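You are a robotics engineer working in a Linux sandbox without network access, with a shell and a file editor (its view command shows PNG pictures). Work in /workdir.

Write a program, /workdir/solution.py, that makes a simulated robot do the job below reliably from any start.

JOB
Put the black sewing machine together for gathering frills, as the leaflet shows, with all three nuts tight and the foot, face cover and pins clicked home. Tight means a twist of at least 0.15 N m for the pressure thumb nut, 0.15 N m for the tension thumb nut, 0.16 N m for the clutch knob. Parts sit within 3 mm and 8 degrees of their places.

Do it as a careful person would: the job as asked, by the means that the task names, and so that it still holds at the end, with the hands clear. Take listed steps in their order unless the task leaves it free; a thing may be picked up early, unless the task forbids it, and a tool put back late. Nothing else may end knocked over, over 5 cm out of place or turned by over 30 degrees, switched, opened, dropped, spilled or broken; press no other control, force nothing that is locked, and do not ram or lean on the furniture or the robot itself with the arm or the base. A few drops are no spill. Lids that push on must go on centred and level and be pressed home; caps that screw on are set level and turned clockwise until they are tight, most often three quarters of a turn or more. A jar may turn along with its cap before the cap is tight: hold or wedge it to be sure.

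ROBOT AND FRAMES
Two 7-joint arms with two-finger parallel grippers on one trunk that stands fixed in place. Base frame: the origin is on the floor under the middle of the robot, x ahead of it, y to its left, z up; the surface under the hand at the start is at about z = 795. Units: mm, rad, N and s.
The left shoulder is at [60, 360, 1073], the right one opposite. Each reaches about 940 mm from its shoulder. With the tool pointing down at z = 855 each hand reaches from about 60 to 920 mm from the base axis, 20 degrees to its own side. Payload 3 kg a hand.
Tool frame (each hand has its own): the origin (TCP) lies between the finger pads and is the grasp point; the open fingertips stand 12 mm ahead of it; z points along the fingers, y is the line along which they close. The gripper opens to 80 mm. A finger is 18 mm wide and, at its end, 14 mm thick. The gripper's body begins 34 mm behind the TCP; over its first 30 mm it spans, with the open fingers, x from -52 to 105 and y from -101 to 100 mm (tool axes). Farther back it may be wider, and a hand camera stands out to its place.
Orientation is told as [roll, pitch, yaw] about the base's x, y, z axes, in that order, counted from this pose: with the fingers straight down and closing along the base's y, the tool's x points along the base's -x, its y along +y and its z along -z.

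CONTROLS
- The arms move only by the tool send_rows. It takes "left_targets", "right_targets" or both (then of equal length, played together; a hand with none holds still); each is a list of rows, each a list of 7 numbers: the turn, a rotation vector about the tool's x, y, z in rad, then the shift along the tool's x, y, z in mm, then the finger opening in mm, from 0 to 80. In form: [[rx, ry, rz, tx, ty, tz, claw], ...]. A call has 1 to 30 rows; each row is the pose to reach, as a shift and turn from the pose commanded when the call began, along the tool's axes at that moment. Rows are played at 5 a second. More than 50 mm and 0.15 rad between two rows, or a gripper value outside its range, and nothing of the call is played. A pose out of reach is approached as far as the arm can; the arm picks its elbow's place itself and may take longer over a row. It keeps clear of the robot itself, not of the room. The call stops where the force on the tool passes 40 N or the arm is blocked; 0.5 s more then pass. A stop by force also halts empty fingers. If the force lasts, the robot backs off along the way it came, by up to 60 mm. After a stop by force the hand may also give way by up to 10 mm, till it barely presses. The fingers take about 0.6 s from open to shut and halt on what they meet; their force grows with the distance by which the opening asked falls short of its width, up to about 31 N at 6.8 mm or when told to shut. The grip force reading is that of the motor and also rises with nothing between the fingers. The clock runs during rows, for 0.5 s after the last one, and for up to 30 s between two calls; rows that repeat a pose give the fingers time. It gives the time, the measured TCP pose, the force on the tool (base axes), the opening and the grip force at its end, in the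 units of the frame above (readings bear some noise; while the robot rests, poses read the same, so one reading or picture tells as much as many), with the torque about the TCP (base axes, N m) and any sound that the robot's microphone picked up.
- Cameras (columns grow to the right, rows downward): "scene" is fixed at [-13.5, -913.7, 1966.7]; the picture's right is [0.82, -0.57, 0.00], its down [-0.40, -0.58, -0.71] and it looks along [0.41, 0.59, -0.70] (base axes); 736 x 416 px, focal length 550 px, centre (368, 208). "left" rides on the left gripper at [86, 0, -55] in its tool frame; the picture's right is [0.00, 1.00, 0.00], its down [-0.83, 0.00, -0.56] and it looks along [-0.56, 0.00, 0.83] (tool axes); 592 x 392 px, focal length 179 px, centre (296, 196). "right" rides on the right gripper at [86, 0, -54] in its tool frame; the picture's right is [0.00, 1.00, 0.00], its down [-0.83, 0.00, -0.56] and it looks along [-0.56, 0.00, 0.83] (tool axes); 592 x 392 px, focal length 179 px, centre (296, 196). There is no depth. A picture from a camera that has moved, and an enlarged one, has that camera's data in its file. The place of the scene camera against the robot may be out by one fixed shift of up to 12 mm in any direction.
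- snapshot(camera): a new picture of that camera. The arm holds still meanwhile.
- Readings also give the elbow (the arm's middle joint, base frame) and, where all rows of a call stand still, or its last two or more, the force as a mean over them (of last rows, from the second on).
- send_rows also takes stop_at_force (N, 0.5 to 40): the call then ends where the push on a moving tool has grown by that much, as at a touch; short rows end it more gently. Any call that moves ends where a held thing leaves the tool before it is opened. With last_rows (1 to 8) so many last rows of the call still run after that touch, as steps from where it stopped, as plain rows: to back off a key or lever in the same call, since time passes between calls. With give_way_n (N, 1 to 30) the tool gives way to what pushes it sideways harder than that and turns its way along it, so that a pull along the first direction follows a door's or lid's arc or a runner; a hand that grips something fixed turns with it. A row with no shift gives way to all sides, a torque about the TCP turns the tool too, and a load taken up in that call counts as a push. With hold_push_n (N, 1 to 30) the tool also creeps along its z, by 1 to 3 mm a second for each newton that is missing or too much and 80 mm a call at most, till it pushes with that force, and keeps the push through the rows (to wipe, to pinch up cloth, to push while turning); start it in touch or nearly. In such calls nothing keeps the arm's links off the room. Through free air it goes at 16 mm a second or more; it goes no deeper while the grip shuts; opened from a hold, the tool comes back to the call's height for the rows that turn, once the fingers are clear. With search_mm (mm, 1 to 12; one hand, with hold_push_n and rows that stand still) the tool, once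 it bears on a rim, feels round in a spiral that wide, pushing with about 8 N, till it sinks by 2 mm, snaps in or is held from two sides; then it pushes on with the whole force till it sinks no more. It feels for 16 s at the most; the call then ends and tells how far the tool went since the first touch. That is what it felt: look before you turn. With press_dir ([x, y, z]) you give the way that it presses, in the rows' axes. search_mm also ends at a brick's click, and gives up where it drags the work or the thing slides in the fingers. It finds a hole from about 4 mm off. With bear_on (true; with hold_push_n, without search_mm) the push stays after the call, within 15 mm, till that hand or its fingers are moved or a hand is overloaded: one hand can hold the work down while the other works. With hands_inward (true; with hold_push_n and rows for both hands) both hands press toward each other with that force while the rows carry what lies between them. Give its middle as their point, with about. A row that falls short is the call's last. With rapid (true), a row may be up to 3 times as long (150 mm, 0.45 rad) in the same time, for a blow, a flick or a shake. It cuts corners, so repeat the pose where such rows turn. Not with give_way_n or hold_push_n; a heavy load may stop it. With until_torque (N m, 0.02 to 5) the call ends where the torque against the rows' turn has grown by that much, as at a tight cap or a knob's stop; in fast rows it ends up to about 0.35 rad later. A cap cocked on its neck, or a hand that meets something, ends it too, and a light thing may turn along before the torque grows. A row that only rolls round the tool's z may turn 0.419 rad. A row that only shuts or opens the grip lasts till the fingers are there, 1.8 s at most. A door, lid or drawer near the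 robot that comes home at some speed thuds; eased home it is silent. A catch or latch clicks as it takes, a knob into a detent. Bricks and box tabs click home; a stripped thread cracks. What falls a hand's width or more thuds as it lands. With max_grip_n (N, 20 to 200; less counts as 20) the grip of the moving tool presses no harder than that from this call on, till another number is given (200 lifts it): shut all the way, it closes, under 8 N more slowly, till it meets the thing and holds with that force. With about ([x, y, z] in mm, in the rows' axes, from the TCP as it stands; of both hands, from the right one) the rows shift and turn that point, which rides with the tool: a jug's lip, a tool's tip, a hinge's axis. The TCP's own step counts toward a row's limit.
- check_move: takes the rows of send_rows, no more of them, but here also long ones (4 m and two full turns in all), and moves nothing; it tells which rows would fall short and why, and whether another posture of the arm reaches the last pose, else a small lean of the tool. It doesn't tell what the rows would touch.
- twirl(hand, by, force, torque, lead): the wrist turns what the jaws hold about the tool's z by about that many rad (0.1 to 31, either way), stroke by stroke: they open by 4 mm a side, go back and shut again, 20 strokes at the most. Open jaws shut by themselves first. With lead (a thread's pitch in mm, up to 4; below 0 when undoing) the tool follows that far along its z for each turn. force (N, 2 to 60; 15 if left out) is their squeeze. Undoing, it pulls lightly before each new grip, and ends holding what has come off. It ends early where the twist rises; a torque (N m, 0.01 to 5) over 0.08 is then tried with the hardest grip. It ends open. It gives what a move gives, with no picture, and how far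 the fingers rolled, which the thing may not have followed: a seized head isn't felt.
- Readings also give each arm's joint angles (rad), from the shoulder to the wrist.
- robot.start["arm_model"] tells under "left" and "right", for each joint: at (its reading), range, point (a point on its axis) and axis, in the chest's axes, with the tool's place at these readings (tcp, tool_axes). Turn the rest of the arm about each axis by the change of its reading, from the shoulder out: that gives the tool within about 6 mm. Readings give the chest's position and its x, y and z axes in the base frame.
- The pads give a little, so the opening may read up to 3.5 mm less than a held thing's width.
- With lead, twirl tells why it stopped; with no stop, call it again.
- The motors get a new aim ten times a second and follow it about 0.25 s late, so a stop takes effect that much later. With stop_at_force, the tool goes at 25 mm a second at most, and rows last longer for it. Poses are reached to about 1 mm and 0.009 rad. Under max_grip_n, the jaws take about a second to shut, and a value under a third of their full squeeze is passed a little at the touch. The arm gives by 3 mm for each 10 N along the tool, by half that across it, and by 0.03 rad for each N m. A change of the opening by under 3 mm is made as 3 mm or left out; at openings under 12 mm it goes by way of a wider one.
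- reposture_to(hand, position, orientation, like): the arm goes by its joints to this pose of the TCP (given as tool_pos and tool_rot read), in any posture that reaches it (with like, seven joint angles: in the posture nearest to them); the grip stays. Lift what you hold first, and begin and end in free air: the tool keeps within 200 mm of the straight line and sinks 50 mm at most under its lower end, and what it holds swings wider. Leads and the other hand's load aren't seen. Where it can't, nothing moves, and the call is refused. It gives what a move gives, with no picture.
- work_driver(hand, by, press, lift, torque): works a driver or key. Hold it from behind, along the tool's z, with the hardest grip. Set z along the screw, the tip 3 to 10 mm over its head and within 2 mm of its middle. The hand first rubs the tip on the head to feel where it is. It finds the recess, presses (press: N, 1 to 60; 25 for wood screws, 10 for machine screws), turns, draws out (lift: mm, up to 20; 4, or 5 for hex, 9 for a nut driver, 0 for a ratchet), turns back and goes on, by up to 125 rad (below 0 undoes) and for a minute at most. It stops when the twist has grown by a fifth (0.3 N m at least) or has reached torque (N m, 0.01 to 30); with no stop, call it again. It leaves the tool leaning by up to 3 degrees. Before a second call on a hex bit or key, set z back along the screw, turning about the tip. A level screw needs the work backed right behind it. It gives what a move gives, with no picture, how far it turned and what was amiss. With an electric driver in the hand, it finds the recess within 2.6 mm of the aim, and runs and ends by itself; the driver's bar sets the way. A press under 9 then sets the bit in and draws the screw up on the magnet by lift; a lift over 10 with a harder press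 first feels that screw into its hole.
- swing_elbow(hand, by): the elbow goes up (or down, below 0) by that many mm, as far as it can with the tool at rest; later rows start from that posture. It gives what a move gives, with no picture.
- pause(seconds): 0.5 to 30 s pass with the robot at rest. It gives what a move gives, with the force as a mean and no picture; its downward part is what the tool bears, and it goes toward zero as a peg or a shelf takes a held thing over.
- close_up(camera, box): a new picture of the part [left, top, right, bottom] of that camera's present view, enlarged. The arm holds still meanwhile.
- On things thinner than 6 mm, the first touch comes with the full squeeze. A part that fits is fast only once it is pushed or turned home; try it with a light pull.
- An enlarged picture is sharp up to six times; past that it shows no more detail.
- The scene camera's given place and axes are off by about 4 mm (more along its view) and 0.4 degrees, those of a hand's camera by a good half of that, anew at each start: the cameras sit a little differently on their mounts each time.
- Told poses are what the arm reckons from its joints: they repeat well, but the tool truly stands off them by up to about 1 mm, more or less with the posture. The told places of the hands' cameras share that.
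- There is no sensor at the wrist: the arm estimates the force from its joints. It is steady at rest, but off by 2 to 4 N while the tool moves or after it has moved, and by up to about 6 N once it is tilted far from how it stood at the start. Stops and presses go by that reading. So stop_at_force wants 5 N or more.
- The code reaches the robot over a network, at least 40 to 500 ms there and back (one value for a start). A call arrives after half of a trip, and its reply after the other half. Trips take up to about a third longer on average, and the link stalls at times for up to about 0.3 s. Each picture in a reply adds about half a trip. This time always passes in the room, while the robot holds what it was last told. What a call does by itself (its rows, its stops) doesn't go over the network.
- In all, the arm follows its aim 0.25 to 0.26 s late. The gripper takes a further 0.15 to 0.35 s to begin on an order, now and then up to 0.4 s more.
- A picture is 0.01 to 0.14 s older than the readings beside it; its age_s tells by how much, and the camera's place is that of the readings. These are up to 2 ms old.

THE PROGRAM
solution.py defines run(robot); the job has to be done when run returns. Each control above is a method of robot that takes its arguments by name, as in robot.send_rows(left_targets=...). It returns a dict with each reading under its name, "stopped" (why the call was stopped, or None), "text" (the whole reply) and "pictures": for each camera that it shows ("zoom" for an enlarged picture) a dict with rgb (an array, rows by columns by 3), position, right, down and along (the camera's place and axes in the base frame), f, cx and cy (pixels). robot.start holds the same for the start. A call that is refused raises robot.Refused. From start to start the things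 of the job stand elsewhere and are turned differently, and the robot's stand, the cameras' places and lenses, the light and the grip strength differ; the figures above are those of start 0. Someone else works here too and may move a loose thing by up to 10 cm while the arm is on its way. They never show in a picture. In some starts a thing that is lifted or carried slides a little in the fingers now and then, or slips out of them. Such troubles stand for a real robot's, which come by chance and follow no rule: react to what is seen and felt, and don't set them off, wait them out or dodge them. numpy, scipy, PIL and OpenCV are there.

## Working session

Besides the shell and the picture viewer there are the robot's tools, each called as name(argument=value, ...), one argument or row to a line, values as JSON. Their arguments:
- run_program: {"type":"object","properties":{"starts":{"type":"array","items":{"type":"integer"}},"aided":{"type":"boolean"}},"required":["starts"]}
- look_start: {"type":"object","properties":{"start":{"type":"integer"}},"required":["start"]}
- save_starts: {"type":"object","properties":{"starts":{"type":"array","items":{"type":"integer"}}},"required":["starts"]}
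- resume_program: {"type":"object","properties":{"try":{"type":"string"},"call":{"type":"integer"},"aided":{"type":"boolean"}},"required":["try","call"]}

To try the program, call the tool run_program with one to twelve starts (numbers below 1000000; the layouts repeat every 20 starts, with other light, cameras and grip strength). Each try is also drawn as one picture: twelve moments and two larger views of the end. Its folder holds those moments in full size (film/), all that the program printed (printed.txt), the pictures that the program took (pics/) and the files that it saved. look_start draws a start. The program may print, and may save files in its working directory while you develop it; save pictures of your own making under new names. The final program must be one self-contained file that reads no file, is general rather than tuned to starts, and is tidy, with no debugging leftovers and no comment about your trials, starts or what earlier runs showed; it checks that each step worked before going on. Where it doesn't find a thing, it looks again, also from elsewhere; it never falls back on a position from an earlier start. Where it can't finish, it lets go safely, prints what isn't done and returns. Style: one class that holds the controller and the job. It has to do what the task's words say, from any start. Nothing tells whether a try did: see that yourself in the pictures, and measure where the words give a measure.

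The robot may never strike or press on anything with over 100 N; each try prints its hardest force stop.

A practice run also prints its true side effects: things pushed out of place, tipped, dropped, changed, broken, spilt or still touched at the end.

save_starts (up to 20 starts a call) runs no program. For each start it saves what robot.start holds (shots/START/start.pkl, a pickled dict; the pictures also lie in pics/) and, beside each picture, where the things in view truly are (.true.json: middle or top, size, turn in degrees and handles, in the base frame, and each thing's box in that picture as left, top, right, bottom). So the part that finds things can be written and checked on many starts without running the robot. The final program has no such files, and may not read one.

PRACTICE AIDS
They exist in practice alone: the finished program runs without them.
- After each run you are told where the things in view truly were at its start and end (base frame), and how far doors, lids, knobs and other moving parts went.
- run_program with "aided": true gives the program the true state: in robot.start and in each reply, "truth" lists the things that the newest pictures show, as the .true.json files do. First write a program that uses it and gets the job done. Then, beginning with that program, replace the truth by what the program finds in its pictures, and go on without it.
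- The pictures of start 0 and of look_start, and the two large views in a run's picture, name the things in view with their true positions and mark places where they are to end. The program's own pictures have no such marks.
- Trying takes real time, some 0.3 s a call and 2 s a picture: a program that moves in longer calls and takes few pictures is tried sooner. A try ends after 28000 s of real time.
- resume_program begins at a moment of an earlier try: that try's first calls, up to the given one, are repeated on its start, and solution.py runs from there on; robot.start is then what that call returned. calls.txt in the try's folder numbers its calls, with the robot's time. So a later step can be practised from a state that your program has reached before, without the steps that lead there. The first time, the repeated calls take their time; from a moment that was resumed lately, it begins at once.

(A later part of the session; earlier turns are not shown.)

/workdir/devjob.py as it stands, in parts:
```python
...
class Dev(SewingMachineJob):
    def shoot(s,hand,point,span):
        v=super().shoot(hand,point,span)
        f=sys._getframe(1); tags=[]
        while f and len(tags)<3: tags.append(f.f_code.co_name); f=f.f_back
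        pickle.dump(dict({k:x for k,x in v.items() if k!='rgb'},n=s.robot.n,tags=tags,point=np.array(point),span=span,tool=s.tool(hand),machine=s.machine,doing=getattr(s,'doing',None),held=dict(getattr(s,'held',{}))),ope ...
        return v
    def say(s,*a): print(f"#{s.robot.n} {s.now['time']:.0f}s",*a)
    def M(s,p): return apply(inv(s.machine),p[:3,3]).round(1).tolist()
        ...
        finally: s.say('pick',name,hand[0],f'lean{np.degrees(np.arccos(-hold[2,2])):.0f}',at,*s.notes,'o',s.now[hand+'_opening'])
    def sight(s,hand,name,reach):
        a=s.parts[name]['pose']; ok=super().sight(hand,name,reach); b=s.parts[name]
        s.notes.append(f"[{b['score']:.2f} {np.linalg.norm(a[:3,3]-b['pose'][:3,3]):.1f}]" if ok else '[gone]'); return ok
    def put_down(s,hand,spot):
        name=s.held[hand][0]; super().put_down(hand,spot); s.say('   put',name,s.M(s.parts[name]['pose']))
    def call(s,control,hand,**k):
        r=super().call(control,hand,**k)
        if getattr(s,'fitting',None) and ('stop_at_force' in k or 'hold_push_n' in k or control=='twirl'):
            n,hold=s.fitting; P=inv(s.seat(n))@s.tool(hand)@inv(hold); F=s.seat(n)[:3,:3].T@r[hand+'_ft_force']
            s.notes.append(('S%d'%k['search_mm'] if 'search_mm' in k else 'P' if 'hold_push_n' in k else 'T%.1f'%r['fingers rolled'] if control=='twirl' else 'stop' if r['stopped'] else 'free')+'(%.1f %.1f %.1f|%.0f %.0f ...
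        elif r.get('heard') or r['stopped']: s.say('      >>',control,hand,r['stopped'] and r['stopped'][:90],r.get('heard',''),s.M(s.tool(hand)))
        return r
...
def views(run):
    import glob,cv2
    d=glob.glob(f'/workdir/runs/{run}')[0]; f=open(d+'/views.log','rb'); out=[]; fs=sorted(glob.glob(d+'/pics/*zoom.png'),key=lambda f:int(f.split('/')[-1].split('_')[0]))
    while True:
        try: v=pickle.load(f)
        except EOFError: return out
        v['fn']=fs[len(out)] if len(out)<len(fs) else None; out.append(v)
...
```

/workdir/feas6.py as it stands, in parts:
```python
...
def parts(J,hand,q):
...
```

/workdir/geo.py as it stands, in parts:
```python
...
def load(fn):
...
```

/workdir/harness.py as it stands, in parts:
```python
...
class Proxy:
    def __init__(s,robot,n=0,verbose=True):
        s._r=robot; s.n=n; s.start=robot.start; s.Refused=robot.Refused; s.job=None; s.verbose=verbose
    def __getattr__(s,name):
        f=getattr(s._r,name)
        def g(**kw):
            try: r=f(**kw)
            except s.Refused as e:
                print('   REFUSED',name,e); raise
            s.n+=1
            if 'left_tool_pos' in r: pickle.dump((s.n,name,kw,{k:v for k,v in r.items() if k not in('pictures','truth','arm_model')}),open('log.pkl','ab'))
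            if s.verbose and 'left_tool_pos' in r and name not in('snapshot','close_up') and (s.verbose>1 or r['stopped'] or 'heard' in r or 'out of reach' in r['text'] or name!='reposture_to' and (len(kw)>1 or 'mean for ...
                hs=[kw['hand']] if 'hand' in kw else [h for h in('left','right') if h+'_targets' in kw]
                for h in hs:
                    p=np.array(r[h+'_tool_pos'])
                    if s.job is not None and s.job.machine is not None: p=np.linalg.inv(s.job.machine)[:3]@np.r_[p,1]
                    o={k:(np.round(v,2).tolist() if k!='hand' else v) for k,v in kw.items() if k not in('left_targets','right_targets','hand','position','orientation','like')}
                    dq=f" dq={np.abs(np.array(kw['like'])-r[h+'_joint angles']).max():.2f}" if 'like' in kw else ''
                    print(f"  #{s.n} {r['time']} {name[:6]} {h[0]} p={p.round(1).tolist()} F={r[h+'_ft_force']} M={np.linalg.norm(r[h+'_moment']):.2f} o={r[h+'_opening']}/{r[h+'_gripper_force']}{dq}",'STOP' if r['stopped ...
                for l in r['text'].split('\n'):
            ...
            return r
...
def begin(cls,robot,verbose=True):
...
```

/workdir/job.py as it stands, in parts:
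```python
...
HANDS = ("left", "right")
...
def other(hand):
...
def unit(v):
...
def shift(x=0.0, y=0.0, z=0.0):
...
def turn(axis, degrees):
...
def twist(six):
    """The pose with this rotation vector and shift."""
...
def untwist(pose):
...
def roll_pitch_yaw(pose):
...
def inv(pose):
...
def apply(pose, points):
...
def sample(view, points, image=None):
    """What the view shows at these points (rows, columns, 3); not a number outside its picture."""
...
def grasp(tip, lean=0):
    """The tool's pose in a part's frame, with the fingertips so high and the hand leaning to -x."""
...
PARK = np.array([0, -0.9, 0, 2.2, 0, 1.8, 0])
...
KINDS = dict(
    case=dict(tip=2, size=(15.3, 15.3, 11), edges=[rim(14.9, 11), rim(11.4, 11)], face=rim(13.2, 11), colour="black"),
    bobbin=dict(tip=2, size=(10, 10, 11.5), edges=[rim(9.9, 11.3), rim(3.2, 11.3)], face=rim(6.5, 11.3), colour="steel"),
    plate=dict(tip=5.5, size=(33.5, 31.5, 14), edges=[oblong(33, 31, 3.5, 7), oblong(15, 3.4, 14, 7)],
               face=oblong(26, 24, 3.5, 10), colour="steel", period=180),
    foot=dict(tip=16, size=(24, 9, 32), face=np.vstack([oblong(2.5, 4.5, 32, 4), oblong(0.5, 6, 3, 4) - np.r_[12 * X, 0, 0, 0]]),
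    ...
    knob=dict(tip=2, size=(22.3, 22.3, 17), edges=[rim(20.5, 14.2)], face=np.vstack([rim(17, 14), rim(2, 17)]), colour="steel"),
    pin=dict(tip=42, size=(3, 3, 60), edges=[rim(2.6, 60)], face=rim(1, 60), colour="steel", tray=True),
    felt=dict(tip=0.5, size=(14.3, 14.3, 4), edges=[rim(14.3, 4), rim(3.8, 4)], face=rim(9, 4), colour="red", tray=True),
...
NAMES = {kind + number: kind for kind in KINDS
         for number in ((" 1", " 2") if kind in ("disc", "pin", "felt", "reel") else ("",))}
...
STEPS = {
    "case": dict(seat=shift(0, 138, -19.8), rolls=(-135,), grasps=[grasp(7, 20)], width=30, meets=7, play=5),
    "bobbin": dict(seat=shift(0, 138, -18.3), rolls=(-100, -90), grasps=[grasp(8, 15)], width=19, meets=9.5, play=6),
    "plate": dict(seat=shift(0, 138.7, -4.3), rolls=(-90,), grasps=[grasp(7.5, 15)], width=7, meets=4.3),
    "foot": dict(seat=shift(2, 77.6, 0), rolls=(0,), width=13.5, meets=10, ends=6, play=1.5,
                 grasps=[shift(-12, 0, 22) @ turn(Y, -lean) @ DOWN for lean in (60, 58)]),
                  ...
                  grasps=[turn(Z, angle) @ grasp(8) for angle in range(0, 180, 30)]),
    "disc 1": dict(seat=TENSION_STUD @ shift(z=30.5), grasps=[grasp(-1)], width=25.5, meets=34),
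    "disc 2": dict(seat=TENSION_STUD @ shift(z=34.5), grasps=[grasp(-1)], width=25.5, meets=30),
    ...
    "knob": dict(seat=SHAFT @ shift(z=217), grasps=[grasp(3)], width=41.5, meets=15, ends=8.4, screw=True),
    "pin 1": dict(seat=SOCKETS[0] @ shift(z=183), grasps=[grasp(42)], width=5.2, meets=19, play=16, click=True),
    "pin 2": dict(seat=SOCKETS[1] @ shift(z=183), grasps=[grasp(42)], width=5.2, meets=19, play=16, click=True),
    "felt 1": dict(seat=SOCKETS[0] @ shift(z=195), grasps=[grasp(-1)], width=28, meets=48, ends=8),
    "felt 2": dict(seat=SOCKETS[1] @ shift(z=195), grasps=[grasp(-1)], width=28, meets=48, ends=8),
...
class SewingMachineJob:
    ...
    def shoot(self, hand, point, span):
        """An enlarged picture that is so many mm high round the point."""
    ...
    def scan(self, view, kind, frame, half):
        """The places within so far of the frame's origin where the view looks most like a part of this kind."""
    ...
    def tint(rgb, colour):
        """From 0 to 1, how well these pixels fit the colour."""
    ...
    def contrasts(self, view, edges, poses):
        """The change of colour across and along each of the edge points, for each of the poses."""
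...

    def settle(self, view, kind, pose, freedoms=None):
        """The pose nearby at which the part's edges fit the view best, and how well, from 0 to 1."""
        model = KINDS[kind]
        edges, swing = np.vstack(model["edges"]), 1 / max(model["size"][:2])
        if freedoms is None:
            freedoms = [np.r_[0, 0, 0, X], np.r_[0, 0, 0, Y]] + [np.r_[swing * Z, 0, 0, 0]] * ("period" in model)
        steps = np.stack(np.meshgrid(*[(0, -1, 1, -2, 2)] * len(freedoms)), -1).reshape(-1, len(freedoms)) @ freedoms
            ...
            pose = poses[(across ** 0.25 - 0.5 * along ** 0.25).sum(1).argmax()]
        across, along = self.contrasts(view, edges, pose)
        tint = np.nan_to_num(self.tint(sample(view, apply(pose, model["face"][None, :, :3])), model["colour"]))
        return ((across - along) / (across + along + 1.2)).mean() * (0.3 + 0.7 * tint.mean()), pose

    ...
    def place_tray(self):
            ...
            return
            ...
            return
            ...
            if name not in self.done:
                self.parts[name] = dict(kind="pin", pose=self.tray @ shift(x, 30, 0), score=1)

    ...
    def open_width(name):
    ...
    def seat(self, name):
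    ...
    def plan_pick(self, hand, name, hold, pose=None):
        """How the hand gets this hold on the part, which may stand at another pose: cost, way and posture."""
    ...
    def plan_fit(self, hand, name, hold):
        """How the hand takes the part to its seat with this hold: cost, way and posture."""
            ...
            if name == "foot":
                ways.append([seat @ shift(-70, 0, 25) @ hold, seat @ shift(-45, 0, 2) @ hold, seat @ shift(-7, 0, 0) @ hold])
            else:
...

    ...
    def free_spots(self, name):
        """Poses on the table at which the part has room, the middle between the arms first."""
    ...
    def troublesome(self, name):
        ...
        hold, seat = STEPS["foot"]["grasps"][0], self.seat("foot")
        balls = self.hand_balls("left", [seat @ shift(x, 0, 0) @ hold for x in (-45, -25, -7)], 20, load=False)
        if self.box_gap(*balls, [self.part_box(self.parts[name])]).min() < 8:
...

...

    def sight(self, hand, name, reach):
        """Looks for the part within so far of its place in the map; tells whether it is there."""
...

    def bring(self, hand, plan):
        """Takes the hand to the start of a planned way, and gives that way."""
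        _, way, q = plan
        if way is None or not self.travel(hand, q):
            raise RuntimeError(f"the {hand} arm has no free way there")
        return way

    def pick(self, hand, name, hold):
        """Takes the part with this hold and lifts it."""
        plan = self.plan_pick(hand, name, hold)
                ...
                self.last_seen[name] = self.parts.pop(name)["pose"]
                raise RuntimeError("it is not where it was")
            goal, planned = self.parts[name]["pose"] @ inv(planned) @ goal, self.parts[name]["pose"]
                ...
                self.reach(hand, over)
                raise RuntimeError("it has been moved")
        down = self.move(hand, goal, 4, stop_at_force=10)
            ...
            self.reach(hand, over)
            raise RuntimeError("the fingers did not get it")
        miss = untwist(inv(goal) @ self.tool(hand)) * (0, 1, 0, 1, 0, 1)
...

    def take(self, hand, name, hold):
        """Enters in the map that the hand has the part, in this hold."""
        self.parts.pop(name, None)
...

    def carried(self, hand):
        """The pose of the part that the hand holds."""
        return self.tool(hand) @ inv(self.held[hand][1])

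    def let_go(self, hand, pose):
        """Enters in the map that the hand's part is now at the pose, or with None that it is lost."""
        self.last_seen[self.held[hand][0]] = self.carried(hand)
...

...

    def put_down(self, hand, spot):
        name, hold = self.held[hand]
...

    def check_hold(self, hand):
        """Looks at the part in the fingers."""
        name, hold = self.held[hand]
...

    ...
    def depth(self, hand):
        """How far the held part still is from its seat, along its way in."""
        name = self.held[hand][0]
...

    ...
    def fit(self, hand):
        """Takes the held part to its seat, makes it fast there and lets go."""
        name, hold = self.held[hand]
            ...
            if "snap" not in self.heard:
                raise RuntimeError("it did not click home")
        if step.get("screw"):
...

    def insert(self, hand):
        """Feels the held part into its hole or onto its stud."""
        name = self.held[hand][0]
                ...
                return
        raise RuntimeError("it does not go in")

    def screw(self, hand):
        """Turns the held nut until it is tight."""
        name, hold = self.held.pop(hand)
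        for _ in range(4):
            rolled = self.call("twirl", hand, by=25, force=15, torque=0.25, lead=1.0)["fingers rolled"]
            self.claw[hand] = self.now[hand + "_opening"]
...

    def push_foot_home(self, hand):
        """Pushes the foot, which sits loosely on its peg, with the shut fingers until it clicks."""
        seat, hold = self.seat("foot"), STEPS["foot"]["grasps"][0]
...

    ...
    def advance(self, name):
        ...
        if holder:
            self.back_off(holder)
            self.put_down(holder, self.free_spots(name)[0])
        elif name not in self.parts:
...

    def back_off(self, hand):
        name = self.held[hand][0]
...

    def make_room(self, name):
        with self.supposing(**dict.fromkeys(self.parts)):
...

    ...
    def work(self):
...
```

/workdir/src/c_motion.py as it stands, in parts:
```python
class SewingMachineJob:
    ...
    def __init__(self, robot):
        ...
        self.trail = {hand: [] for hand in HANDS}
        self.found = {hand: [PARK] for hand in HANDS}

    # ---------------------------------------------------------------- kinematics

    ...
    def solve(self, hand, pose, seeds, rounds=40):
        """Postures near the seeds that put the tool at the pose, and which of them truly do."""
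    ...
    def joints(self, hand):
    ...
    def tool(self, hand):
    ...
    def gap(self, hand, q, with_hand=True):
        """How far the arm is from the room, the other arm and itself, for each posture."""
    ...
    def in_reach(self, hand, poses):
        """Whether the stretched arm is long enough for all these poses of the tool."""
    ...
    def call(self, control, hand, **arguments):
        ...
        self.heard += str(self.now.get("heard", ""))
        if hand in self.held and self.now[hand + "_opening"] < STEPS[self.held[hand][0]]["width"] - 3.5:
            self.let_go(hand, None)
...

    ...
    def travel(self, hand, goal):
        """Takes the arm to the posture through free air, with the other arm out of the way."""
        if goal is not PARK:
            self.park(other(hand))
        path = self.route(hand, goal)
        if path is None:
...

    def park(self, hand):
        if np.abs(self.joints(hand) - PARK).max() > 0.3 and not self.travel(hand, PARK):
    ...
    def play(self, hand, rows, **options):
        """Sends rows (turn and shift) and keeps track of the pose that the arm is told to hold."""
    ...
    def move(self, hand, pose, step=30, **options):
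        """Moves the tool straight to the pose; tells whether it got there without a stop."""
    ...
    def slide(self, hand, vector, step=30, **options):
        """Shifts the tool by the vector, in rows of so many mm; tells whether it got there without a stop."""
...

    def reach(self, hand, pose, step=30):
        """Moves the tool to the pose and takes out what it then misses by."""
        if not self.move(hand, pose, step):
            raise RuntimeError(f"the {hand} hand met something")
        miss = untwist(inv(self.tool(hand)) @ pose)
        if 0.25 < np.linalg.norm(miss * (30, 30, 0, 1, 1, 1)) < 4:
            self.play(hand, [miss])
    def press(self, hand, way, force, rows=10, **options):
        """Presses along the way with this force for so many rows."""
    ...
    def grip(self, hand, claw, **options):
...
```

```bash
cd /workdir; python3 - <<'E'
s=open('src/b_steps.py').read()
s=s.replace('seat=shift(2, 77.6, 0), rolls=(0,), width=13.5, meets=10, ends=6, play=1.5,','seat=shift(1.2, 78.3, 2.8), rolls=(0,), width=13.5, meets=10, ends=5, play=1.5, click=True,')
s=s.replace('grasps=[grasp(42)], width=5.2, meets=19, play=16, click=True','grasps=[grasp(46)], width=5.2, meets=12, play=9, click=True')
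s=s.replace('width=28, meets=48, ends=8','width=28, meets=48, ends=13, drop=True').replace('grasp(-1)','grasp(-0.5)')
s=s.replace('width=30, meets=7, play=5','width=30, meets=7, play=4.5')
open('src/b_steps.py','w').write(s)
s=open('src/b_kinds.py').read()
s=s.replace('pin=dict(tip=42,','pin=dict(tip=46,')
open('src/b_kinds.py','w').write(s)
s=open('src/e_parts.py').read()
s=s.replace('pose=self.tray @ shift(x, 30, 0), score=1)','pose=self.tray @ shift(x, 30, -7), score=1)')
s=s.replace('''    def settle(self, view, kind, pose, freedoms=None):
        """The pose nearby at which the part's edges fit the view best, and how well, from 0 to 1."""''','''    def likeness(self, view, kind, poses):
        """For each of the poses, how well the part's edges fit the view, up to 1."""
        across, along = self.contrasts(view, np.vstack(KINDS[kind]["edges"]), poses)
        return ((across - along) / (across + along + 1.2)).mean(1)

    def settle(self, view, kind, pose):
        """The pose nearby at which the part fits the view best, and how well, from 0 to 1."""''')
s=s.replace('''        if freedoms is None:
            freedoms = [np.r_''','''        freedoms = [np.r_''')
s=s.replace('''        across, along = self.contrasts(view, edges, pose)
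        tint''','''        tint''').replace("return ((across - along) / (across + along + 1.2)).mean() * (0.3 + 0.7 * tint.mean()), pose","return self.likeness(view, kind, pose)[0] * (0.3 + 0.7 * tint.mean()), pose")
open('src/e_parts.py','w').write(s)
s=open('src/c_motion.py').read()
s=s.replace('''        self.found = {hand: [PARK] for hand in HANDS}
''','''        self.found = {hand: [PARK] for hand in HANDS}
        self.exits = {hand: [] for hand in HANDS}
''')
s=s.replace('''        if goal is not PARK:
            self.park(other(hand))
        path''','''        self.withdraw(hand)
        if goal is not PARK:
            self.park(other(hand))
        path''')
s=s.replace('''    def park(self, hand):''','''    def withdraw(self, hand):
        """Backs the hand out of a tight place by the way that it came in."""
        while self.exits[hand]:
            pose = self.exits[hand].pop()
            if not self.move(hand, pose, 8, stop_at_force=25) and not self.move(hand, pose, 4):
                raise RuntimeError(f"the {hand} hand is caught")

    def may_go(self, hand, pose):
        """Whether the tool can go straight to the pose and keep well clear of everything."""
        q = self.joints(hand)
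        for between in self.between(self.tool(hand), pose, 25, 0.3):
            q, good = self.solve(hand, between, q, 8)
            if not good[0] or self.gap(hand, q)[0] < 10 or not self.in_reach(hand, [between]):
                return False
        return True

    def park(self, hand):''')
s=s.replace('''        if not self.move(hand, pose, step):
            raise RuntimeError(f"the {hand} hand met something")
        miss = untwist(inv(self.tool(hand)) @ pose)
        if 0.25 < np.linalg.norm(miss * (30, 30, 0, 1, 1, 1)) < 4:''','''        if not self.move(hand, pose, step, **options):
            raise RuntimeError(f"the {hand} hand met something")
        miss = untwist(inv(self.tool(hand)) @ pose)
        if 0.25 < np.linalg.norm(miss * (50, 50, 50, 1, 1, 1)) < 3:''').replace("def reach(self, hand, pose, step=30):","def reach(self, hand, pose, step=30, **options):")
s=s.replace('''        if hand in self.held and self.now[hand + "_opening"] <''','''        if hand in self.held and control != "twirl" and self.now[hand + "_opening"] <''')
open('src/c_motion.py','w').write(s)
s=open('src/f_plan.py').read()
s=s.replace('''ways.append([seat @ shift(-70, 0, 25) @ hold, seat @ shift(-45, 0, 2) @ hold, seat @ shift(-7, 0, 0) @ hold])''','''ways.append([seat @ shift(*offset) @ hold for offset in ((-70, 0, 22), (-45, 0, 0), (-5, 0, 0))])''')
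s=s.replace("for x in (-45, -25, -7)]","for x in (-45, -25, -5)]")
open('src/f_plan.py','w').write(s)
E
cat > src/g_hands.py <<'E'

    # ---------------------------------------------------------------- taking and putting down

    def sight(self, hand, name, reach):
        """The part as the hand's camera sees it within so far of its place in the map, and the view."""
        kind, pose = self.parts[name]["kind"], self.parts[name]["pose"]
        x, y, z = KINDS[kind]["size"]
        view = self.shoot(hand, apply(pose, (0, 0, 0.7 * z)), 2 * (max(x, y) + reach) + 10 + z / 2)
        guesses = [pose] + [found for _, found in self.scan(view, kind, pose, (reach, reach))[:2]]
        found = [self.settle(view, kind, guess)[1] for guess in guesses]
        scores = self.likeness(view, kind, found)
        if scores.max() < 0.3:
            self.lose(name)
            raise RuntimeError("it is not where it was")
        turns = [found[scores.argmax()] @ turn(Z, angle) for angle in range(0, 360, KINDS[kind].get("period", 360))]
        return dict(self.parts[name], pose=max(turns, key=lambda way: way[:3, 0] @ pose[:3, 0]), score=scores.max()), view

    def locate(self, hand, name):
        """Puts the part right in the map by a look from as straight above as the hand can get."""
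        here, eye = self.tool(hand), self.eye(hand)
        aside = (self.parts[name]["pose"] - eye)[:3, 3] * (1, 1, 0)
        looks = [shift(*aside * share) @ shift(z=rise) @ here for share in (1, 0.7, 0.4) for rise in (0, 40)]
        look = next((look for look in looks if self.may_go(hand, look)), None)
        if look is not None:
            self.exits[hand].append(here)
            self.move(hand, look)
        self.parts[name] = self.sight(hand, name, 8 if NAMES[name] == "pin" else 25)[0]
        if look is not None:
            self.move(hand, self.exits[hand].pop())

    def lose(self, name):
        self.last_seen[name] = self.parts.pop(name)["pose"]

    @staticmethod
    def shade(view, pose):
        """How light a reel's thread is beside its upper flange."""
        toward = unit((view["pose"] - pose)[:3, 3] * (1, 1, 0))
        sides = np.array([apply(turn(Z, angle), toward) for angle in range(-40, 41, 10)])
        thread, flange = (np.nanmedian(sample(view, pose[:3, 3] + radius * sides + np.reshape(heights, (-1, 1, 1)) * Z))
                          for radius, heights in ((14.5, (15, 20, 25, 30)), (12, (42,))))
        return thread / flange

    def bring(self, hand, plan):
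        """Takes the hand to the start of a planned way, and gives that way."""
        _, way, q = plan
        if way is None or not self.travel(hand, q):
            raise RuntimeError(f"the {hand} arm has no free way there")
        self.exits[hand] = [way[0]]
        return way

    def pick(self, hand, name, hold):
        """Takes the part with this hold and lifts it."""
        plan = self.plan_pick(hand, name, hold)
        self.withdraw(hand)
        self.grip(hand, self.open_width(name))
        over, goal = self.bring(hand, plan)
        back, planned = (over - goal)[:3, 3], self.parts[name]["pose"]
        from_above = abs(back @ Z) > 0.9 * np.linalg.norm(back)
        if from_above:
            self.locate(hand, name)
        goal = self.parts[name]["pose"] @ inv(planned) @ goal
        if np.linalg.norm((goal - over)[:3, 3] + back) > 6:
            raise RuntimeError("it has been moved")
        self.move(hand, shift(*0.45 * back) @ goal)
        if from_above and NAMES[name] != "pin":
            part, view = self.sight(hand, name, 8)
            if np.linalg.norm((part["pose"] - self.parts[name]["pose"])[:3, 3]) > 3.5:
                self.parts[name] = part
                raise RuntimeError("it has been moved")
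            if name == "reel 1" and "felt 2" in self.done and hold[2, 2] < -0.99:
                self.parts[name]["shade"] = self.shade(view, part["pose"])
                if self.parts[name]["shade"] > self.parts.get("reel 2", {}).get("shade", 0.5):
                    self.swap_reels()
                    raise RuntimeError("this is the lighter reel")
        self.reach(hand, shift(*3 * unit(back)) @ goal, 4, stop_at_force=10)
        if not self.slide(hand, -3 * unit(back), 0.7, stop_at_force=6):
            self.slide(hand, 0.3 * unit(back))
        if abs(self.grip(hand, 0) - STEPS[name]["width"]) > 3:
            self.grip(hand, self.open_width(name))
            self.lose(name)
            raise RuntimeError("the fingers did not get it")
        self.take(hand, name, hold @ twist(untwist(inv(goal) @ self.tool(hand)) * (0, 1, 0, 1, 0, 1)))
        self.check_hold(hand)
        self.slide(hand, 10 * Z, 4)
        self.move(hand, self.exits[hand].pop(), 15)

    def swap_reels(self):
        reels = {name: self.parts.pop(name) for name in ("reel 1", "reel 2") if name in self.parts}
        self.parts.update({"reel 2" if name == "reel 1" else "reel 1": part for name, part in reels.items()})

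    def take(self, hand, name, hold):
        """Enters in the map that the hand has the part, in this hold."""
        self.parts.pop(name, None)
        self.held[hand] = name, hold
        edges = KINDS[NAMES[name]]["edges"][0][::3, :3]
        points = apply(inv(hold), np.vstack([edges, edges * (1, 1, 0)]))
        self.load[hand] = np.c_[points, np.full(len(points), 10 if name == "wheel" else 4)]

    def carried(self, hand):
        """The pose of the part that the hand holds."""
        return self.tool(hand) @ inv(self.held[hand][1])

    def let_go(self, hand, pose):
        """Enters in the map that the hand's part is now at the pose, or with None that it is lost."""
        self.last_seen[self.held[hand][0]] = self.carried(hand)
        name, _ = self.held.pop(hand)
        self.load[hand] = np.zeros((0, 4))
        if pose is not None:
            self.parts[name] = dict(kind=NAMES[name], pose=pose, score=1)

    def release(self, hand, pose, out):
        """Opens the fingers round the part, which stays at the pose, and draws the hand out this way."""
        name = self.held[hand][0]
        self.let_go(hand, pose)
        self.grip(hand, STEPS[name]["width"] + (5 if name in ("case", "bobbin") else 9))
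        self.slide(hand, 12 * out, 4)
        while self.exits[hand]:
            self.move(hand, self.exits[hand].pop(), 20)

    def put_down(self, hand, spot):
        name, hold = self.held[hand]
        _, goal = self.bring(hand, self.plan_pick(hand, name, hold, spot))
        self.check_hold(hand)
        self.reach(hand, shift(z=9) @ goal, 15)
        self.slide(hand, -13 * Z, 1, stop_at_force=6)
        there = self.carried(hand)
        self.release(hand, shift(*there[:2, 3], spot[2, 3]) @ turn(Z, np.degrees(roll_pitch_yaw(there)[2])), Z)
        self.locate(hand, name)

    def check_hold(self, hand):
        """Looks at the part in the fingers."""
        name, hold = self.held[hand]
        x, y, z = KINDS[NAMES[name]]["size"]
        self.shoot(hand, apply(self.carried(hand), (0, 0, z / 2)), max(2 * x, z) + 25)

    # ---------------------------------------------------------------- fitting

    def way_out(self, name):
        return -self.seat(name)[:3, 0] if name == "foot" else self.seat(name)[:3, 2]

    def depth(self, hand):
        """How far the held part still is from its seat, along its way in."""
        name = self.held[hand][0]
        return (self.carried(hand) - self.seat(name))[:3, 3] @ self.way_out(name)

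    def fit(self, hand):
        """Takes the held part to its seat, makes it fast there and lets go."""
        name, hold = self.held[hand]
        step, out = STEPS[name], self.way_out(name)
        way = self.bring(hand, self.plan_fit(hand, name, hold))
        self.check_hold(hand)
        if name == "foot":
            self.exits[hand].append(way.pop(1))
            self.move(hand, self.exits[hand][-1])
        self.reach(hand, shift(*out * (step["meets"] + 5 - step.get("ends", 0))) @ way[1], 15)
        self.heard = ""
        self.insert(hand)
        if step.get("screw"):
            self.screw(hand)
        if step.get("click") and name != "foot":
            self.click(hand, -out)
        self.release(hand, self.seat(name), out)
        if name == "foot":
            self.push_foot_home(hand, way)
        self.on_seat(hand, name)
        self.done.append(name)

    def insert(self, hand):
        """Feels the held part into its hole or onto its stud."""
        name = self.held[hand][0]
        step, out = STEPS[name], self.way_out(name)
        ends = step.get("ends", 0)
        beyond = 0 if step.get("drop") or name == "foot" else 3
        for search in (0, 3, 5):
            if search:
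                self.press(hand, -out, 10, search_mm=search)
            if self.depth(hand) > ends - beyond + 0.5:
                self.slide(hand, -out * (self.depth(hand) - ends + beyond), 1.5, stop_at_force=9)
            if self.depth(hand) < ends + step.get("play", 2.5):
                return
        raise RuntimeError("it does not go in")

    def click(self, hand, way):
        for force in (26, 30):
            self.press(hand, way, force, 12)
            if "snap" in self.heard:
                return
        raise RuntimeError("it did not click home")

    def screw(self, hand):
        """Turns the held nut until it is tight."""
        name = self.held[hand][0]
        for _ in range(6):
            if self.call("twirl", hand, by=12.5, force=15, torque=0.25, lead=1.0)["fingers rolled"] < 12:
                break
        self.grip(hand, 0)
        self.play(hand, [(0, 0, 0.02 * k, 0, 0, 0) for k in range(1, 21)], until_torque=0.2)

    def push_foot_home(self, hand, way):
        """Pushes the foot, which sits loosely on its peg, with the shut fingers until it clicks."""
        ahead = -self.way_out("foot")
        self.grip(hand, 0)
        self.exits[hand] = [way[0], shift(*-40 * ahead) @ way[1]]
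        self.move(hand, self.exits[hand][-1])
        self.reach(hand, shift(*-17 * ahead - Z) @ way[1], 15)
        self.slide(hand, 15 * ahead, 1.5, stop_at_force=10)
        self.click(hand, ahead)
        self.withdraw(hand)

    def on_seat(self, hand, name):
        self.shoot(hand, apply(self.seat(name), (0, 0, 5)), 2 * max(KINDS[NAMES[name]]["size"]) + 30)
E
python3 - <<'E'
s=open('/workdir/src/h_job.py').read()
s=s.replace('''            self.back_off(holder)
''','')
a=s.index("    def back_off"); b=s.index("    def make_room"); s=s[:a]+s[b:]
open('/workdir/src/h_job.py','w').write(s)
s=open('/workdir/devjob.py').read()
s=s.replace('''    def say(s,*a): print(f"#{s.robot.n} {s.now['time']:.0f}s",*a)''','''    def say(s,*a): print(f"#{s.robot.n} {s.now['time']:.0f}s",*a,file=open('trace.txt','a'))''')
a=s.index("    def sight(s"); b=s.index("    def put_down(s")
s=s[:a]+'''    def sight(s,hand,name,reach):
        a=s.parts[name]['pose']; s.notes=getattr(s,'notes',[]); b,v=super().sight(hand,name,reach); e=(v['pose']-a)[:3,3]
        s.notes.append(f"[{b['score']:.2f} {np.linalg.norm(a[:3,3]-b['pose'][:3,3]):.1f} {np.degrees(np.arccos(unit(e)[2])):.0f}d]"+(f"sh{s.shade(v,b['pose']):.2f}" if name[:4]=='reel' and reach<10 else '')); return b,v
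'''+s[b:]
s=s.replace("        name=s.held[hand][0]; super().put_down(hand,spot); s.say('   put',name,s.M(s.parts[name]['pose']))","        name=s.held[hand][0]; s.notes=[]; super().put_down(hand,spot); s.say('   put',name,s.M(s.parts[name]['pose']),*s.notes)")
s=s.replace("        r=super().call(control,hand,**k)\n","        q0=s.joints(hand); m0=np.array(s.now[hand+'_moment']); r=super().call(control,hand,**k)\n        if 'until_torque' in k: s.notes.append('U(%s roll %.2f M %.2f>%.2f)'%('stop' if r['stopped'] else 'free',s.joints(hand)[6]-q0[6],m0@s.tool(hand)[:3,2],r[hand+'_moment']@s.tool(hand)[:3,2])+r.get('heard','')); return r\n")
s=s.replace("elif r.get('heard') or r['stopped']: s.say('      >>',control,hand,r['stopped'] and r['stopped'][:90]","elif r.get('heard') or r['stopped'] and 'changed by' not in r['stopped']: s.say('      >>',control,hand,r['stopped'] and r['stopped'].split('): ')[-1][:50]")
s=s.replace("doing=getattr(s,'doing',None),","doing=getattr(s,'doing',None),truth=s.robot.truth,")
open('/workdir/devjob.py','w').write(s)
s=open('/workdir/harness.py').read()
s=s.replace("s.verbose=verbose\n","s.verbose=verbose; s.truth=None\n",1)
s=s.replace("print('   REFUSED',name,e); raise","print('   REFUSED',name,e,file=open('trace.txt','a')); raise")
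s=s.replace("            s.n+=1\n","            s.n+=1; s.truth=r.get('truth')\n")
open('/workdir/harness.py','w').write(s)
E
cat > solution.py <<'E'
import sys; sys.path.append('/workdir')
from devjob import *
import traceback
def run(robot):
    J=begin(Dev,robot,0)
    def persist(name,action,finished):
        for _ in range(6):
            if finished(): return
            try: action(name)
            except RuntimeError as e: J.say('!!',name,e)
        if not finished():
            J.say('GAVE UP',name)
            for h in list(J.held): J.put_down(h,J.free_spots(name)[0])
    J.persist=persist
    try: J.work()
    except Exception: J.say(traceback.format_exc()[-900:])
    J.say('end; not done',[n for n in STEPS if n not in J.done]); print('not done',[n for n in STEPS if n not in J.done])
E
sh build.sh; python3 -m pyflakes job.py 2>/dev/null; python3 -c "import devjob"; cat > tr.sh <<'E'
sed -e 's/ \+/ /g' -e 's/send_rows //' -e 's/^#[0-9]* [0-9]*s //' -e 's/, -60.3\]/]/' -e 's/ lean0//' "$@"
E
```

```text
(no output)
```

run_program(
  starts=[145,148,156,151],
  aided=true,
)

```text
start 145: the program ran to its end; ended at 380 s after 205 calls; force stops 0; side effects: sm lid is still touched; picture: runs/020_start145/film.png
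truly, at the start (base frame, mm): bobbin case middle [696.0, 394.0, 745.0], turned -128.0 degrees; wound bobbin middle [423.0, 400.0, 746.0], turned -8.0 degrees; bobbin cover plate middle [805.0, -17.0, 747.0], turned -101.0 degrees; long spring middle [438.0, -44.0, 749.0], turned -152.0 degrees; tension disc middle [620.0, 299.0, 758.0], turned -73.0 degrees; tension disc middle [636.0, 246.0, 758.0], turned -73.0 degrees; short spring middle [453.0, -485.0, 746.0], turned 43.0 degrees; spoked hand wheel middle [578.0, -409.0, 754.0], turned -61.0 degrees; clutch washer middle [652.0, 194.0, 758.0], turned -73.0 degrees; spool felt middle [677.0, 317.0, 758.0], turned -73.0 degrees; cotton reel middle [520.0, -637.0, 761.0], turned 34.0 degrees; spool felt middle [693.0, 264.0, 758.0], turned -73.0 degrees; cotton reel middle [420.0, -328.0, 761.0], turned 65.0 degrees; gathering foot middle [414.0, 38.0, 756.0], turned -88.0 degrees; face cover middle [436.0, 253.0, 751.0], turned -107.0 degrees; pressure thumb nut middle [549.0, 162.0, 748.0], turned 76.0 degrees
truly, at the end (base frame, mm): bobbin case middle [696.0, 394.0, 745.0], turned -128.0 degrees; wound bobbin middle [590.0, 59.0, 784.0], turned -8.0 degrees; bobbin cover plate middle [590.0, 59.0, 803.0], turned -90.0 degrees; long spring middle [438.0, -44.0, 749.0], turned -152.0 degrees; tension disc middle [620.0, 299.0, 758.0], turned -73.0 degrees; tension disc middle [636.0, 246.0, 758.0], turned -73.0 degrees; short spring middle [453.0, -485.0, 746.0], turned 43.0 degrees; spoked hand wheel middle [578.0, -409.0, 754.0], turned -61.0 degrees; clutch washer middle [652.0, 194.0, 758.0], turned -73.0 degrees; spool felt middle [677.0, 317.0, 758.0], turned -73.0 degrees; cotton reel middle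 [520.0, -637.0, 761.0], turned 34.0 degrees; spool felt middle [693.0, 264.0, 758.0], turned -73.0 degrees; cotton reel middle [420.0, -328.0, 761.0], turned 65.0 degrees; gathering foot middle [414.0, 38.0, 756.0], turned -88.0 degrees; face cover middle [436.0, 253.0, 751.0], turned -107.0 degrees; pressure thumb nut middle [549.0, 162.0, 748.0], turned 76.0 degrees
not done ['case', 'plate', 'foot', 'cover', 'disc 1', 'disc 2', 'short_spring', 'tension_nut', 'long_spring', 'pressure_nut', 'wheel', 'washer', 'knob', 'pin 1', 'pin 2', 'felt 1', 'felt 2', 'reel 1', 'reel 2']

start 148: the program ran to its end; ended at 1808 s after 886 calls; force stops 5, the hardest at 56 N; side effects: none; picture: runs/020_start148/film.png
truly, at the start (base frame, mm): bobbin case middle [288.0, 748.0, 745.0], turned -75.0 degrees; wound bobbin middle [382.0, 844.0, 746.0], turned 137.0 degrees; bobbin cover plate middle [333.0, 658.0, 747.0], turned -93.0 degrees; long spring middle [268.0, 578.0, 749.0], turned -116.0 degrees; tension disc middle [626.0, 669.0, 758.0], turned -75.0 degrees; tension disc middle [640.0, 616.0, 758.0], turned -75.0 degrees; short spring middle [298.0, 176.0, 746.0], turned 17.0 degrees; spoked hand wheel middle [372.0, -8.0, 754.0], turned -24.0 degrees; clutch washer middle [654.0, 563.0, 758.0], turned -75.0 degrees; spool felt middle [684.0, 684.0, 758.0], turned -75.0 degrees; cotton reel middle [552.0, 25.0, 761.0], turned 17.0 degrees; spool felt middle [698.0, 631.0, 758.0], turned -75.0 degrees; cotton reel middle [482.0, 127.0, 761.0], turned -124.0 degrees; gathering foot middle [317.0, 554.0, 756.0], turned -116.0 degrees; face cover middle [429.0, 763.0, 751.0], turned -5.0 degrees; pressure thumb nut middle [565.0, 200.0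, 748.0], turned 80.0 degrees
truly, at the end (base frame, mm): bobbin case middle [288.0, 748.0, 745.0], turned -75.0 degrees; wound bobbin middle [382.0, 844.0, 746.0], turned 137.0 degrees; bobbin cover plate middle [490.0, 558.0, 803.0], turned -90.0 degrees; long spring middle [490.0, 495.0, 1013.0], turned -137.0 degrees; tension disc middle [453.0, 493.0, 917.0], turned 90.0 degrees; tension disc middle [457.0, 493.0, 917.0], turned -90.0 degrees; short spring middle [445.0, 493.0, 917.0], turned -90.0 degrees; spoked hand wheel middle [490.0, 221.0, 946.0], turned 180.0 degrees; clutch washer middle [490.0, 205.0, 945.0], turned 0.0 degrees; spool felt middle [490.0, 404.0, 997.0], turned 12.0 degrees; cotton reel middle [491.0, 404.0, 1020.0], turned 18.0 degrees; spool felt middle [490.0, 337.0, 997.0], turned -46.0 degrees; cotton reel middle [490.0, 337.0, 1020.0], turned 167.0 degrees; gathering foot middle [317.0, 554.0, 756.0], turned -116.0 degrees; face cover middle [490.0, 524.0, 933.0], turned 0.0 degrees; pressure thumb nut middle [490.0, 495.0, 1031.0], turned 162.0 degrees
knob: it is not where it was
not done ['case', 'bobbin', 'foot', 'knob']

start 156: the program ran to its end; ended at 1808 s after 804 calls; force stops 0; side effects: none; picture: runs/020_start156/film.png
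truly, at the start (base frame, mm): bobbin case middle [554.0, 428.0, 745.0], turned 84.0 degrees; wound bobbin middle [456.0, 427.0, 746.0], turned 99.0 degrees; bobbin cover plate middle [475.0, 292.0, 747.0], turned -93.0 degrees; long spring middle [475.0, 26.0, 749.0], turned -54.0 degrees; tension disc middle [719.0, 473.0, 758.0], turned -115.0 degrees; tension disc middle [696.0, 423.0, 758.0], turned -115.0 degrees; short spring middle [424.0, 228.0, 746.0], turned 151.0 degrees; spoked hand wheel middle [523.0, -390.0, 754.0], turned -41.0 degrees; clutch washer middle [673.0, 373.0, 758.0], turned -115.0 degrees; spool felt middle [773.0, 449.0, 758.0], turned -115.0 degrees; cotton reel middle [681.0, -293.0, 761.0], turned -170.0 degrees; spool felt middle [750.0, 399.0, 758.0], turned -115.0 degrees; cotton reel middle [494.0, -166.0, 761.0], turned 152.0 degrees; gathering foot middle [495.0, 168.0, 756.0], turned -75.0 degrees; face cover middle [571.0, 539.0, 751.0], turned 102.0 degrees; pressure thumb nut middle [550.0, 346.0, 748.0], turned 117.0 degrees
truly, at the end (base frame, mm): bobbin case middle [554.0, 428.0, 745.0], turned 84.0 degrees; wound bobbin middle [456.0, 427.0, 746.0], turned 99.0 degrees; bobbin cover plate middle [641.0, 209.0, 803.0], turned -90.0 degrees; long spring middle [640.0, 145.0, 1013.0], turned -43.0 degrees; tension disc middle [607.0, 143.0, 917.0], turned 90.0 degrees; spoked hand wheel middle [640.0, -129.0, 945.0], turned -180.0 degrees; clutch washer middle [640.0, -145.0, 945.0], turned 180.0 degrees; spool felt middle [640.0, -12.0, 997.0], turned -146.0 degrees; cotton reel middle [639.0, -14.0, 1020.0], turned 41.0 degrees; spool felt middle [640.0, 55.0, 997.0], turned 155.0 degrees; cotton reel middle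 [639.0, 54.0, 1020.0], turned 2.0 degrees; gathering foot middle [632.0, 149.0, 819.0], turned -90.0 degrees; face cover middle [640.0, 174.0, 933.0], turned -180.0 degrees; pressure thumb nut middle [640.0, 145.0, 1031.0], turned 162.0 degrees; tension thumb nut middle [583.0, 143.0, 918.0], turned 90.0 degrees; clutch knob middle [640.0, -156.0, 946.0], turned 0.0 degrees
not done ['case', 'bobbin']

start 151: the program ran to its end; ended at 2520 s after 1243 calls; force stops 0; side effects: none; picture: runs/020_start151/film.png
truly, at the start (base frame, mm): bobbin case middle [331.0, 327.0, 745.0], turned 118.0 degrees; wound bobbin middle [484.0, 628.0, 746.0], turned 82.0 degrees; bobbin cover plate middle [383.0, 484.0, 747.0], turned -36.0 degrees; long spring middle [324.0, 27.0, 749.0], turned -17.0 degrees; tension disc middle [634.0, 638.0, 758.0], turned -96.0 degrees; tension disc middle [629.0, 583.0, 758.0], turned -96.0 degrees; short spring middle [465.0, 538.0, 746.0], turned -75.0 degrees; spoked hand wheel middle [473.0, -133.0, 754.0], turned -15.0 degrees; clutch washer middle [623.0, 529.0, 758.0], turned -96.0 degrees; spool felt middle [694.0, 632.0, 758.0], turned -96.0 degrees; cotton reel middle [605.0, -148.0, 761.0], turned 1.0 degrees; spool felt middle [688.0, 577.0, 758.0], turned -96.0 degrees; cotton reel middle [534.0, 9.0, 761.0], turned 108.0 degrees; gathering foot middle [389.0, 332.0, 756.0], turned -87.0 degrees; face cover middle [463.0, 712.0, 751.0], turned -6.0 degrees; pressure thumb nut middle [432.0, 621.0, 748.0], turned 163.0 degrees
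truly, at the end (base frame, mm): bobbin case middle [331.0, 327.0, 745.0], turned 118.0 degrees; wound bobbin middle [540.0, 408.0, 784.0], turned -23.0 degrees; bobbin cover plate middle [539.0, 409.0, 803.0], turned -90.0 degrees; long spring middle [541.0, 345.0, 1014.0], turned 45.0 degrees; tension disc middle [503.0, 343.0, 917.0], turned -90.0 degrees; tension disc middle [507.0, 343.0, 917.0], turned -90.0 degrees; spoked hand wheel middle [540.0, 71.0, 945.0], turned 0.0 degrees; clutch washer middle [540.0, 55.0, 945.0], turned -180.0 degrees; spool felt middle [540.0, 186.0, 997.0], turned -65.0 degrees; cotton reel middle [541.0, 253.0, 1020.0], turned -150.0 degrees; spool felt middle [540.0, 253.0, 997.0], turned -156.0 degrees; cotton reel middle [540.0, 187.0, 1020.0], turned 141.0 degrees; gathering foot middle [532.0, 349.0, 819.0], turned -90.0 degrees; face cover middle [540.0, 374.0, 933.0], turned 0.0 degrees; pressure thumb nut middle [442.0, 612.0, 753.0], turned 67.0 degrees; tension thumb nut middle [483.0, 343.0, 918.0], turned -90.0 degrees
not done ['case', 'pressure_nut']
```

```bash
cd /workdir; sh tr.sh runs/020_start145/trace.txt | uniq -c | head -22 | cut -c1-230; echo; sh tr.sh runs/020_start148/trace.txt | uniq -c | grep -v "^ *1 pick .*\] o [0-9.]*$" | cut -c6-230
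```

```text
      1 survey [589.7 -80.1 800.4] missing [] low {}
      1 pick case l lean20 [106.7, 473.5] o 44.1
      1 !! case it is not where it was
      1 pick case l lean20 [106.9, 474.1] o 44.1
      1 !! case it is not where it was
      1 pick case l lean20 [106.4, 473.9] o 44.1
      1 !! case it is not where it was
      1 GAVE UP case
      1 pick bobbin l lean15 [-167.0, 480.1] o 32.9
      1 !! bobbin it is not where it was
      1 pick bobbin l lean15 [-166.7, 480.8] [0.34 0.9 0d] [0.94 0.4 50d] o 17.8
      1 fit bobbin l free(0.2 0.7 -3.1|1 1 1)
      1 pick plate l lean31 [215.2, 62.0] [0.39 1.0 13d] [0.67 0.5 62d] o 7.3
      1 !! plate it is not where it was
      1 pick plate l lean15 [224.8, 167.0] [0.88 0.4 25d] [0.77 0.5 50d] o 7.3
      1 fit plate l stop(0.2 0.5 4.5|-2 1 2) S3(0.9 0.2 4.1|-2 1 2) stop(0.9 0.2 4.1|-0 1 2) S5(-0.2 0.7 4.0|1 0 1) stop(-0.2 0.6 4.0|-0 1 2)
      1 !! plate it does not go in
      3 !! plate the left arm has no free way there
      1 GAVE UP plate
      1 1379, in work
      1  self.persist(name, self.advance, lambda: name in self.done)
      1  ~~~~~~~~~~~~^^^^^^^^^^^^^^^^^^^^^^^^^^^^^^^^^^^^^^^^^^^^^^^

 1 survey [489.3 420.9 800.5] missing [] low {}
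 1 make_room knob
 4  REFUSED reposture_to it found no way there; nothing moved
 1 >> left None thud [110.8, 229.5, 124.5]
 1 !! case it is not where it was
 1 !! case it is not where it was
 1 !! case it is not where it was
 1 GAVE UP case
 1 !! bobbin it is not where it was
 1 !! bobbin it is not where it was
 1 !! bobbin it is not where it was
 1 GAVE UP bobbin
 1 fit plate l stop(-0.2 0.2 3.9|1 -1 -0) S3(0.1 -2.3 -0.3|2 3 -1) free(0.1 -2.3 -0.3|-0 2 4)
 1 !! foot it is not where it was
 1 !! foot it is not where it was
 1 !! foot it is not where it was
 1 GAVE UP foot
 1 fit cover l stop(0.4 -0.4 5.3|0 2 -5) P(0.8 -0.7 -3.3|3 -4 26)snap
 1 fit disc 1 l free(-0.2 -0.4 -0.3|-1 -3 9)
 1 !! disc 2 the left hand met something
 1 !! disc 2 the left hand met something
 1 !! disc 2 the left hand met something
 1 put disc 2 [49.9, -510.2] [0.69 0.7 1d]
 1 fit disc 2 l free(-0.1 -0.2 -0.0|-1 -4 9)
 1 fit short_spring l free(0.1 0.4 -0.0|-1 -3 8)
 1 fit tension_nut l stop(-0.4 0.2 6.0|-1 -3 3) T12.5(-0.7 0.8 5.4|-2 -4 1) T12.5(-0.1 0.0 4.3|-2 -4 2) T12.5(-0.6 0.4 4.0|-1 -4 0) T3.6(-0.4 -0.5 7.0|-1 -2 2) U(stop roll -0.01 M -0.04>0.15)
 1 !! long_spring it is not where it was
 1 fit long_spring l free(0.3 0.2 0.3|1 2 4)
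 1 !! pressure_nut it is not where it was
 1 fit pressure_nut l stop(1.1 0.4 7.1|5 2 -1) T12.5(0.7 0.1 5.3|2 -0 -0) T12.5(0.6 0.1 3.1|4 -0 -1) T12.5(0.6 0.4 1.3|2 0 -2) T10.9(0.3 0.2 0.8|1 0 -1) U(stop roll -0.01 M 0.10>-0.02)
 1 fit wheel l stop(-1.0 -0.1 26.0|-12 -1 -1) S3(-1.2 -0.8 0.8|-12 -2 -2) free(-1.3 -0.8 0.8|-12 -3 5)
 1 fit washer l stop(-0.3 -0.6 17.0|-4 -4 -3) S3(-2.2 -1.2 0.2|-4 -3 -0) free(-2.2 -1.1 0.2|-4 -4 6)
 1 fit knob l stop(-0.3 -0.2 8.6|-4 -2 -5) T3.1(-1.7 -0.7 9.3|-3 -3 -3)thud
 1 !! knob it slipped out of the fingers
 1 >> left the force on the tool passed its limit at 45 N (th [0.7, -242.9, 146.2]
 1 !! knob the left hand is caught
 1 >> reposture_to left the force on the tool passed its limit at 56 N (th [0.7, -242.9, 147.4]
 1 !! knob the left arm was stopped on its way
 1 >> reposture_to left the force on the tool passed its limit at 40 N (th [0.7, -242.9, 147.5]
 1 !! knob the left arm was stopped on its way
 1 >> reposture_to left the force on the tool passed its limit at 40 N (th [0.6, -242.9, 147.7]
 1 !! knob the left arm was stopped on its way
 1 >> reposture_to left the force on the tool passed its limit at 47 N (th [0.4, -242.8, 148.3]
 1 !! knob the left arm was stopped on its way
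 1 GAVE UP knob
 1 fit pin 1 l stop(0.4 -0.6 6.2|1 0 0) P(2.1 1.2 -0.4|-2 2 25)snap
 1 fit pin 2 l stop(-0.0 0.5 12.8|3 -1 -1) S3(2.3 -2.6 5.1|2 -1 1) stop(2.4 -2.6 5.1|2 -1 0) P(4.0 -3.2 -1.1|-1 -4 25)snap
 1 fit felt 1 l stop(1.2 0.0 54.7|3 1 1) S3(1.9 1.6 9.7|3 -2 2)
 1 fit felt 2 l stop(0.1 0.6 54.2|3 0 -0) S3(2.0 -0.3 10.2|-1 1 0)
 1 !! reel 1 it has been moved
 1 pick reel 1 l [-17.9, -302.6] [0.78 0.7 26d] [0.65 0.1 34d]sh0.65 o 45.0
 1 !! reel 1 this is the lighter reel
 1 pick reel 1 l [62.4, -395.6] [0.98 0.7 0d] [0.73 0.4 34d]sh0.27 o 30.1
 1 fit reel 1 l free(0.2 0.2 5.6|3 -1 0) free(0.2 0.1 -0.1|1 -0 5)
 1 pick reel 2 l [-17.6, -303.2] [0.81 0.9 27d] [0.68 0.5 34d]sh0.65 o 30.7
 1 fit reel 2 l free(0.5 -0.2 4.5|3 -1 1) free(0.5 -0.1 0.1|1 0 8)
 1 end; not done ['case', 'bobbin', 'foot', 'knob']
```

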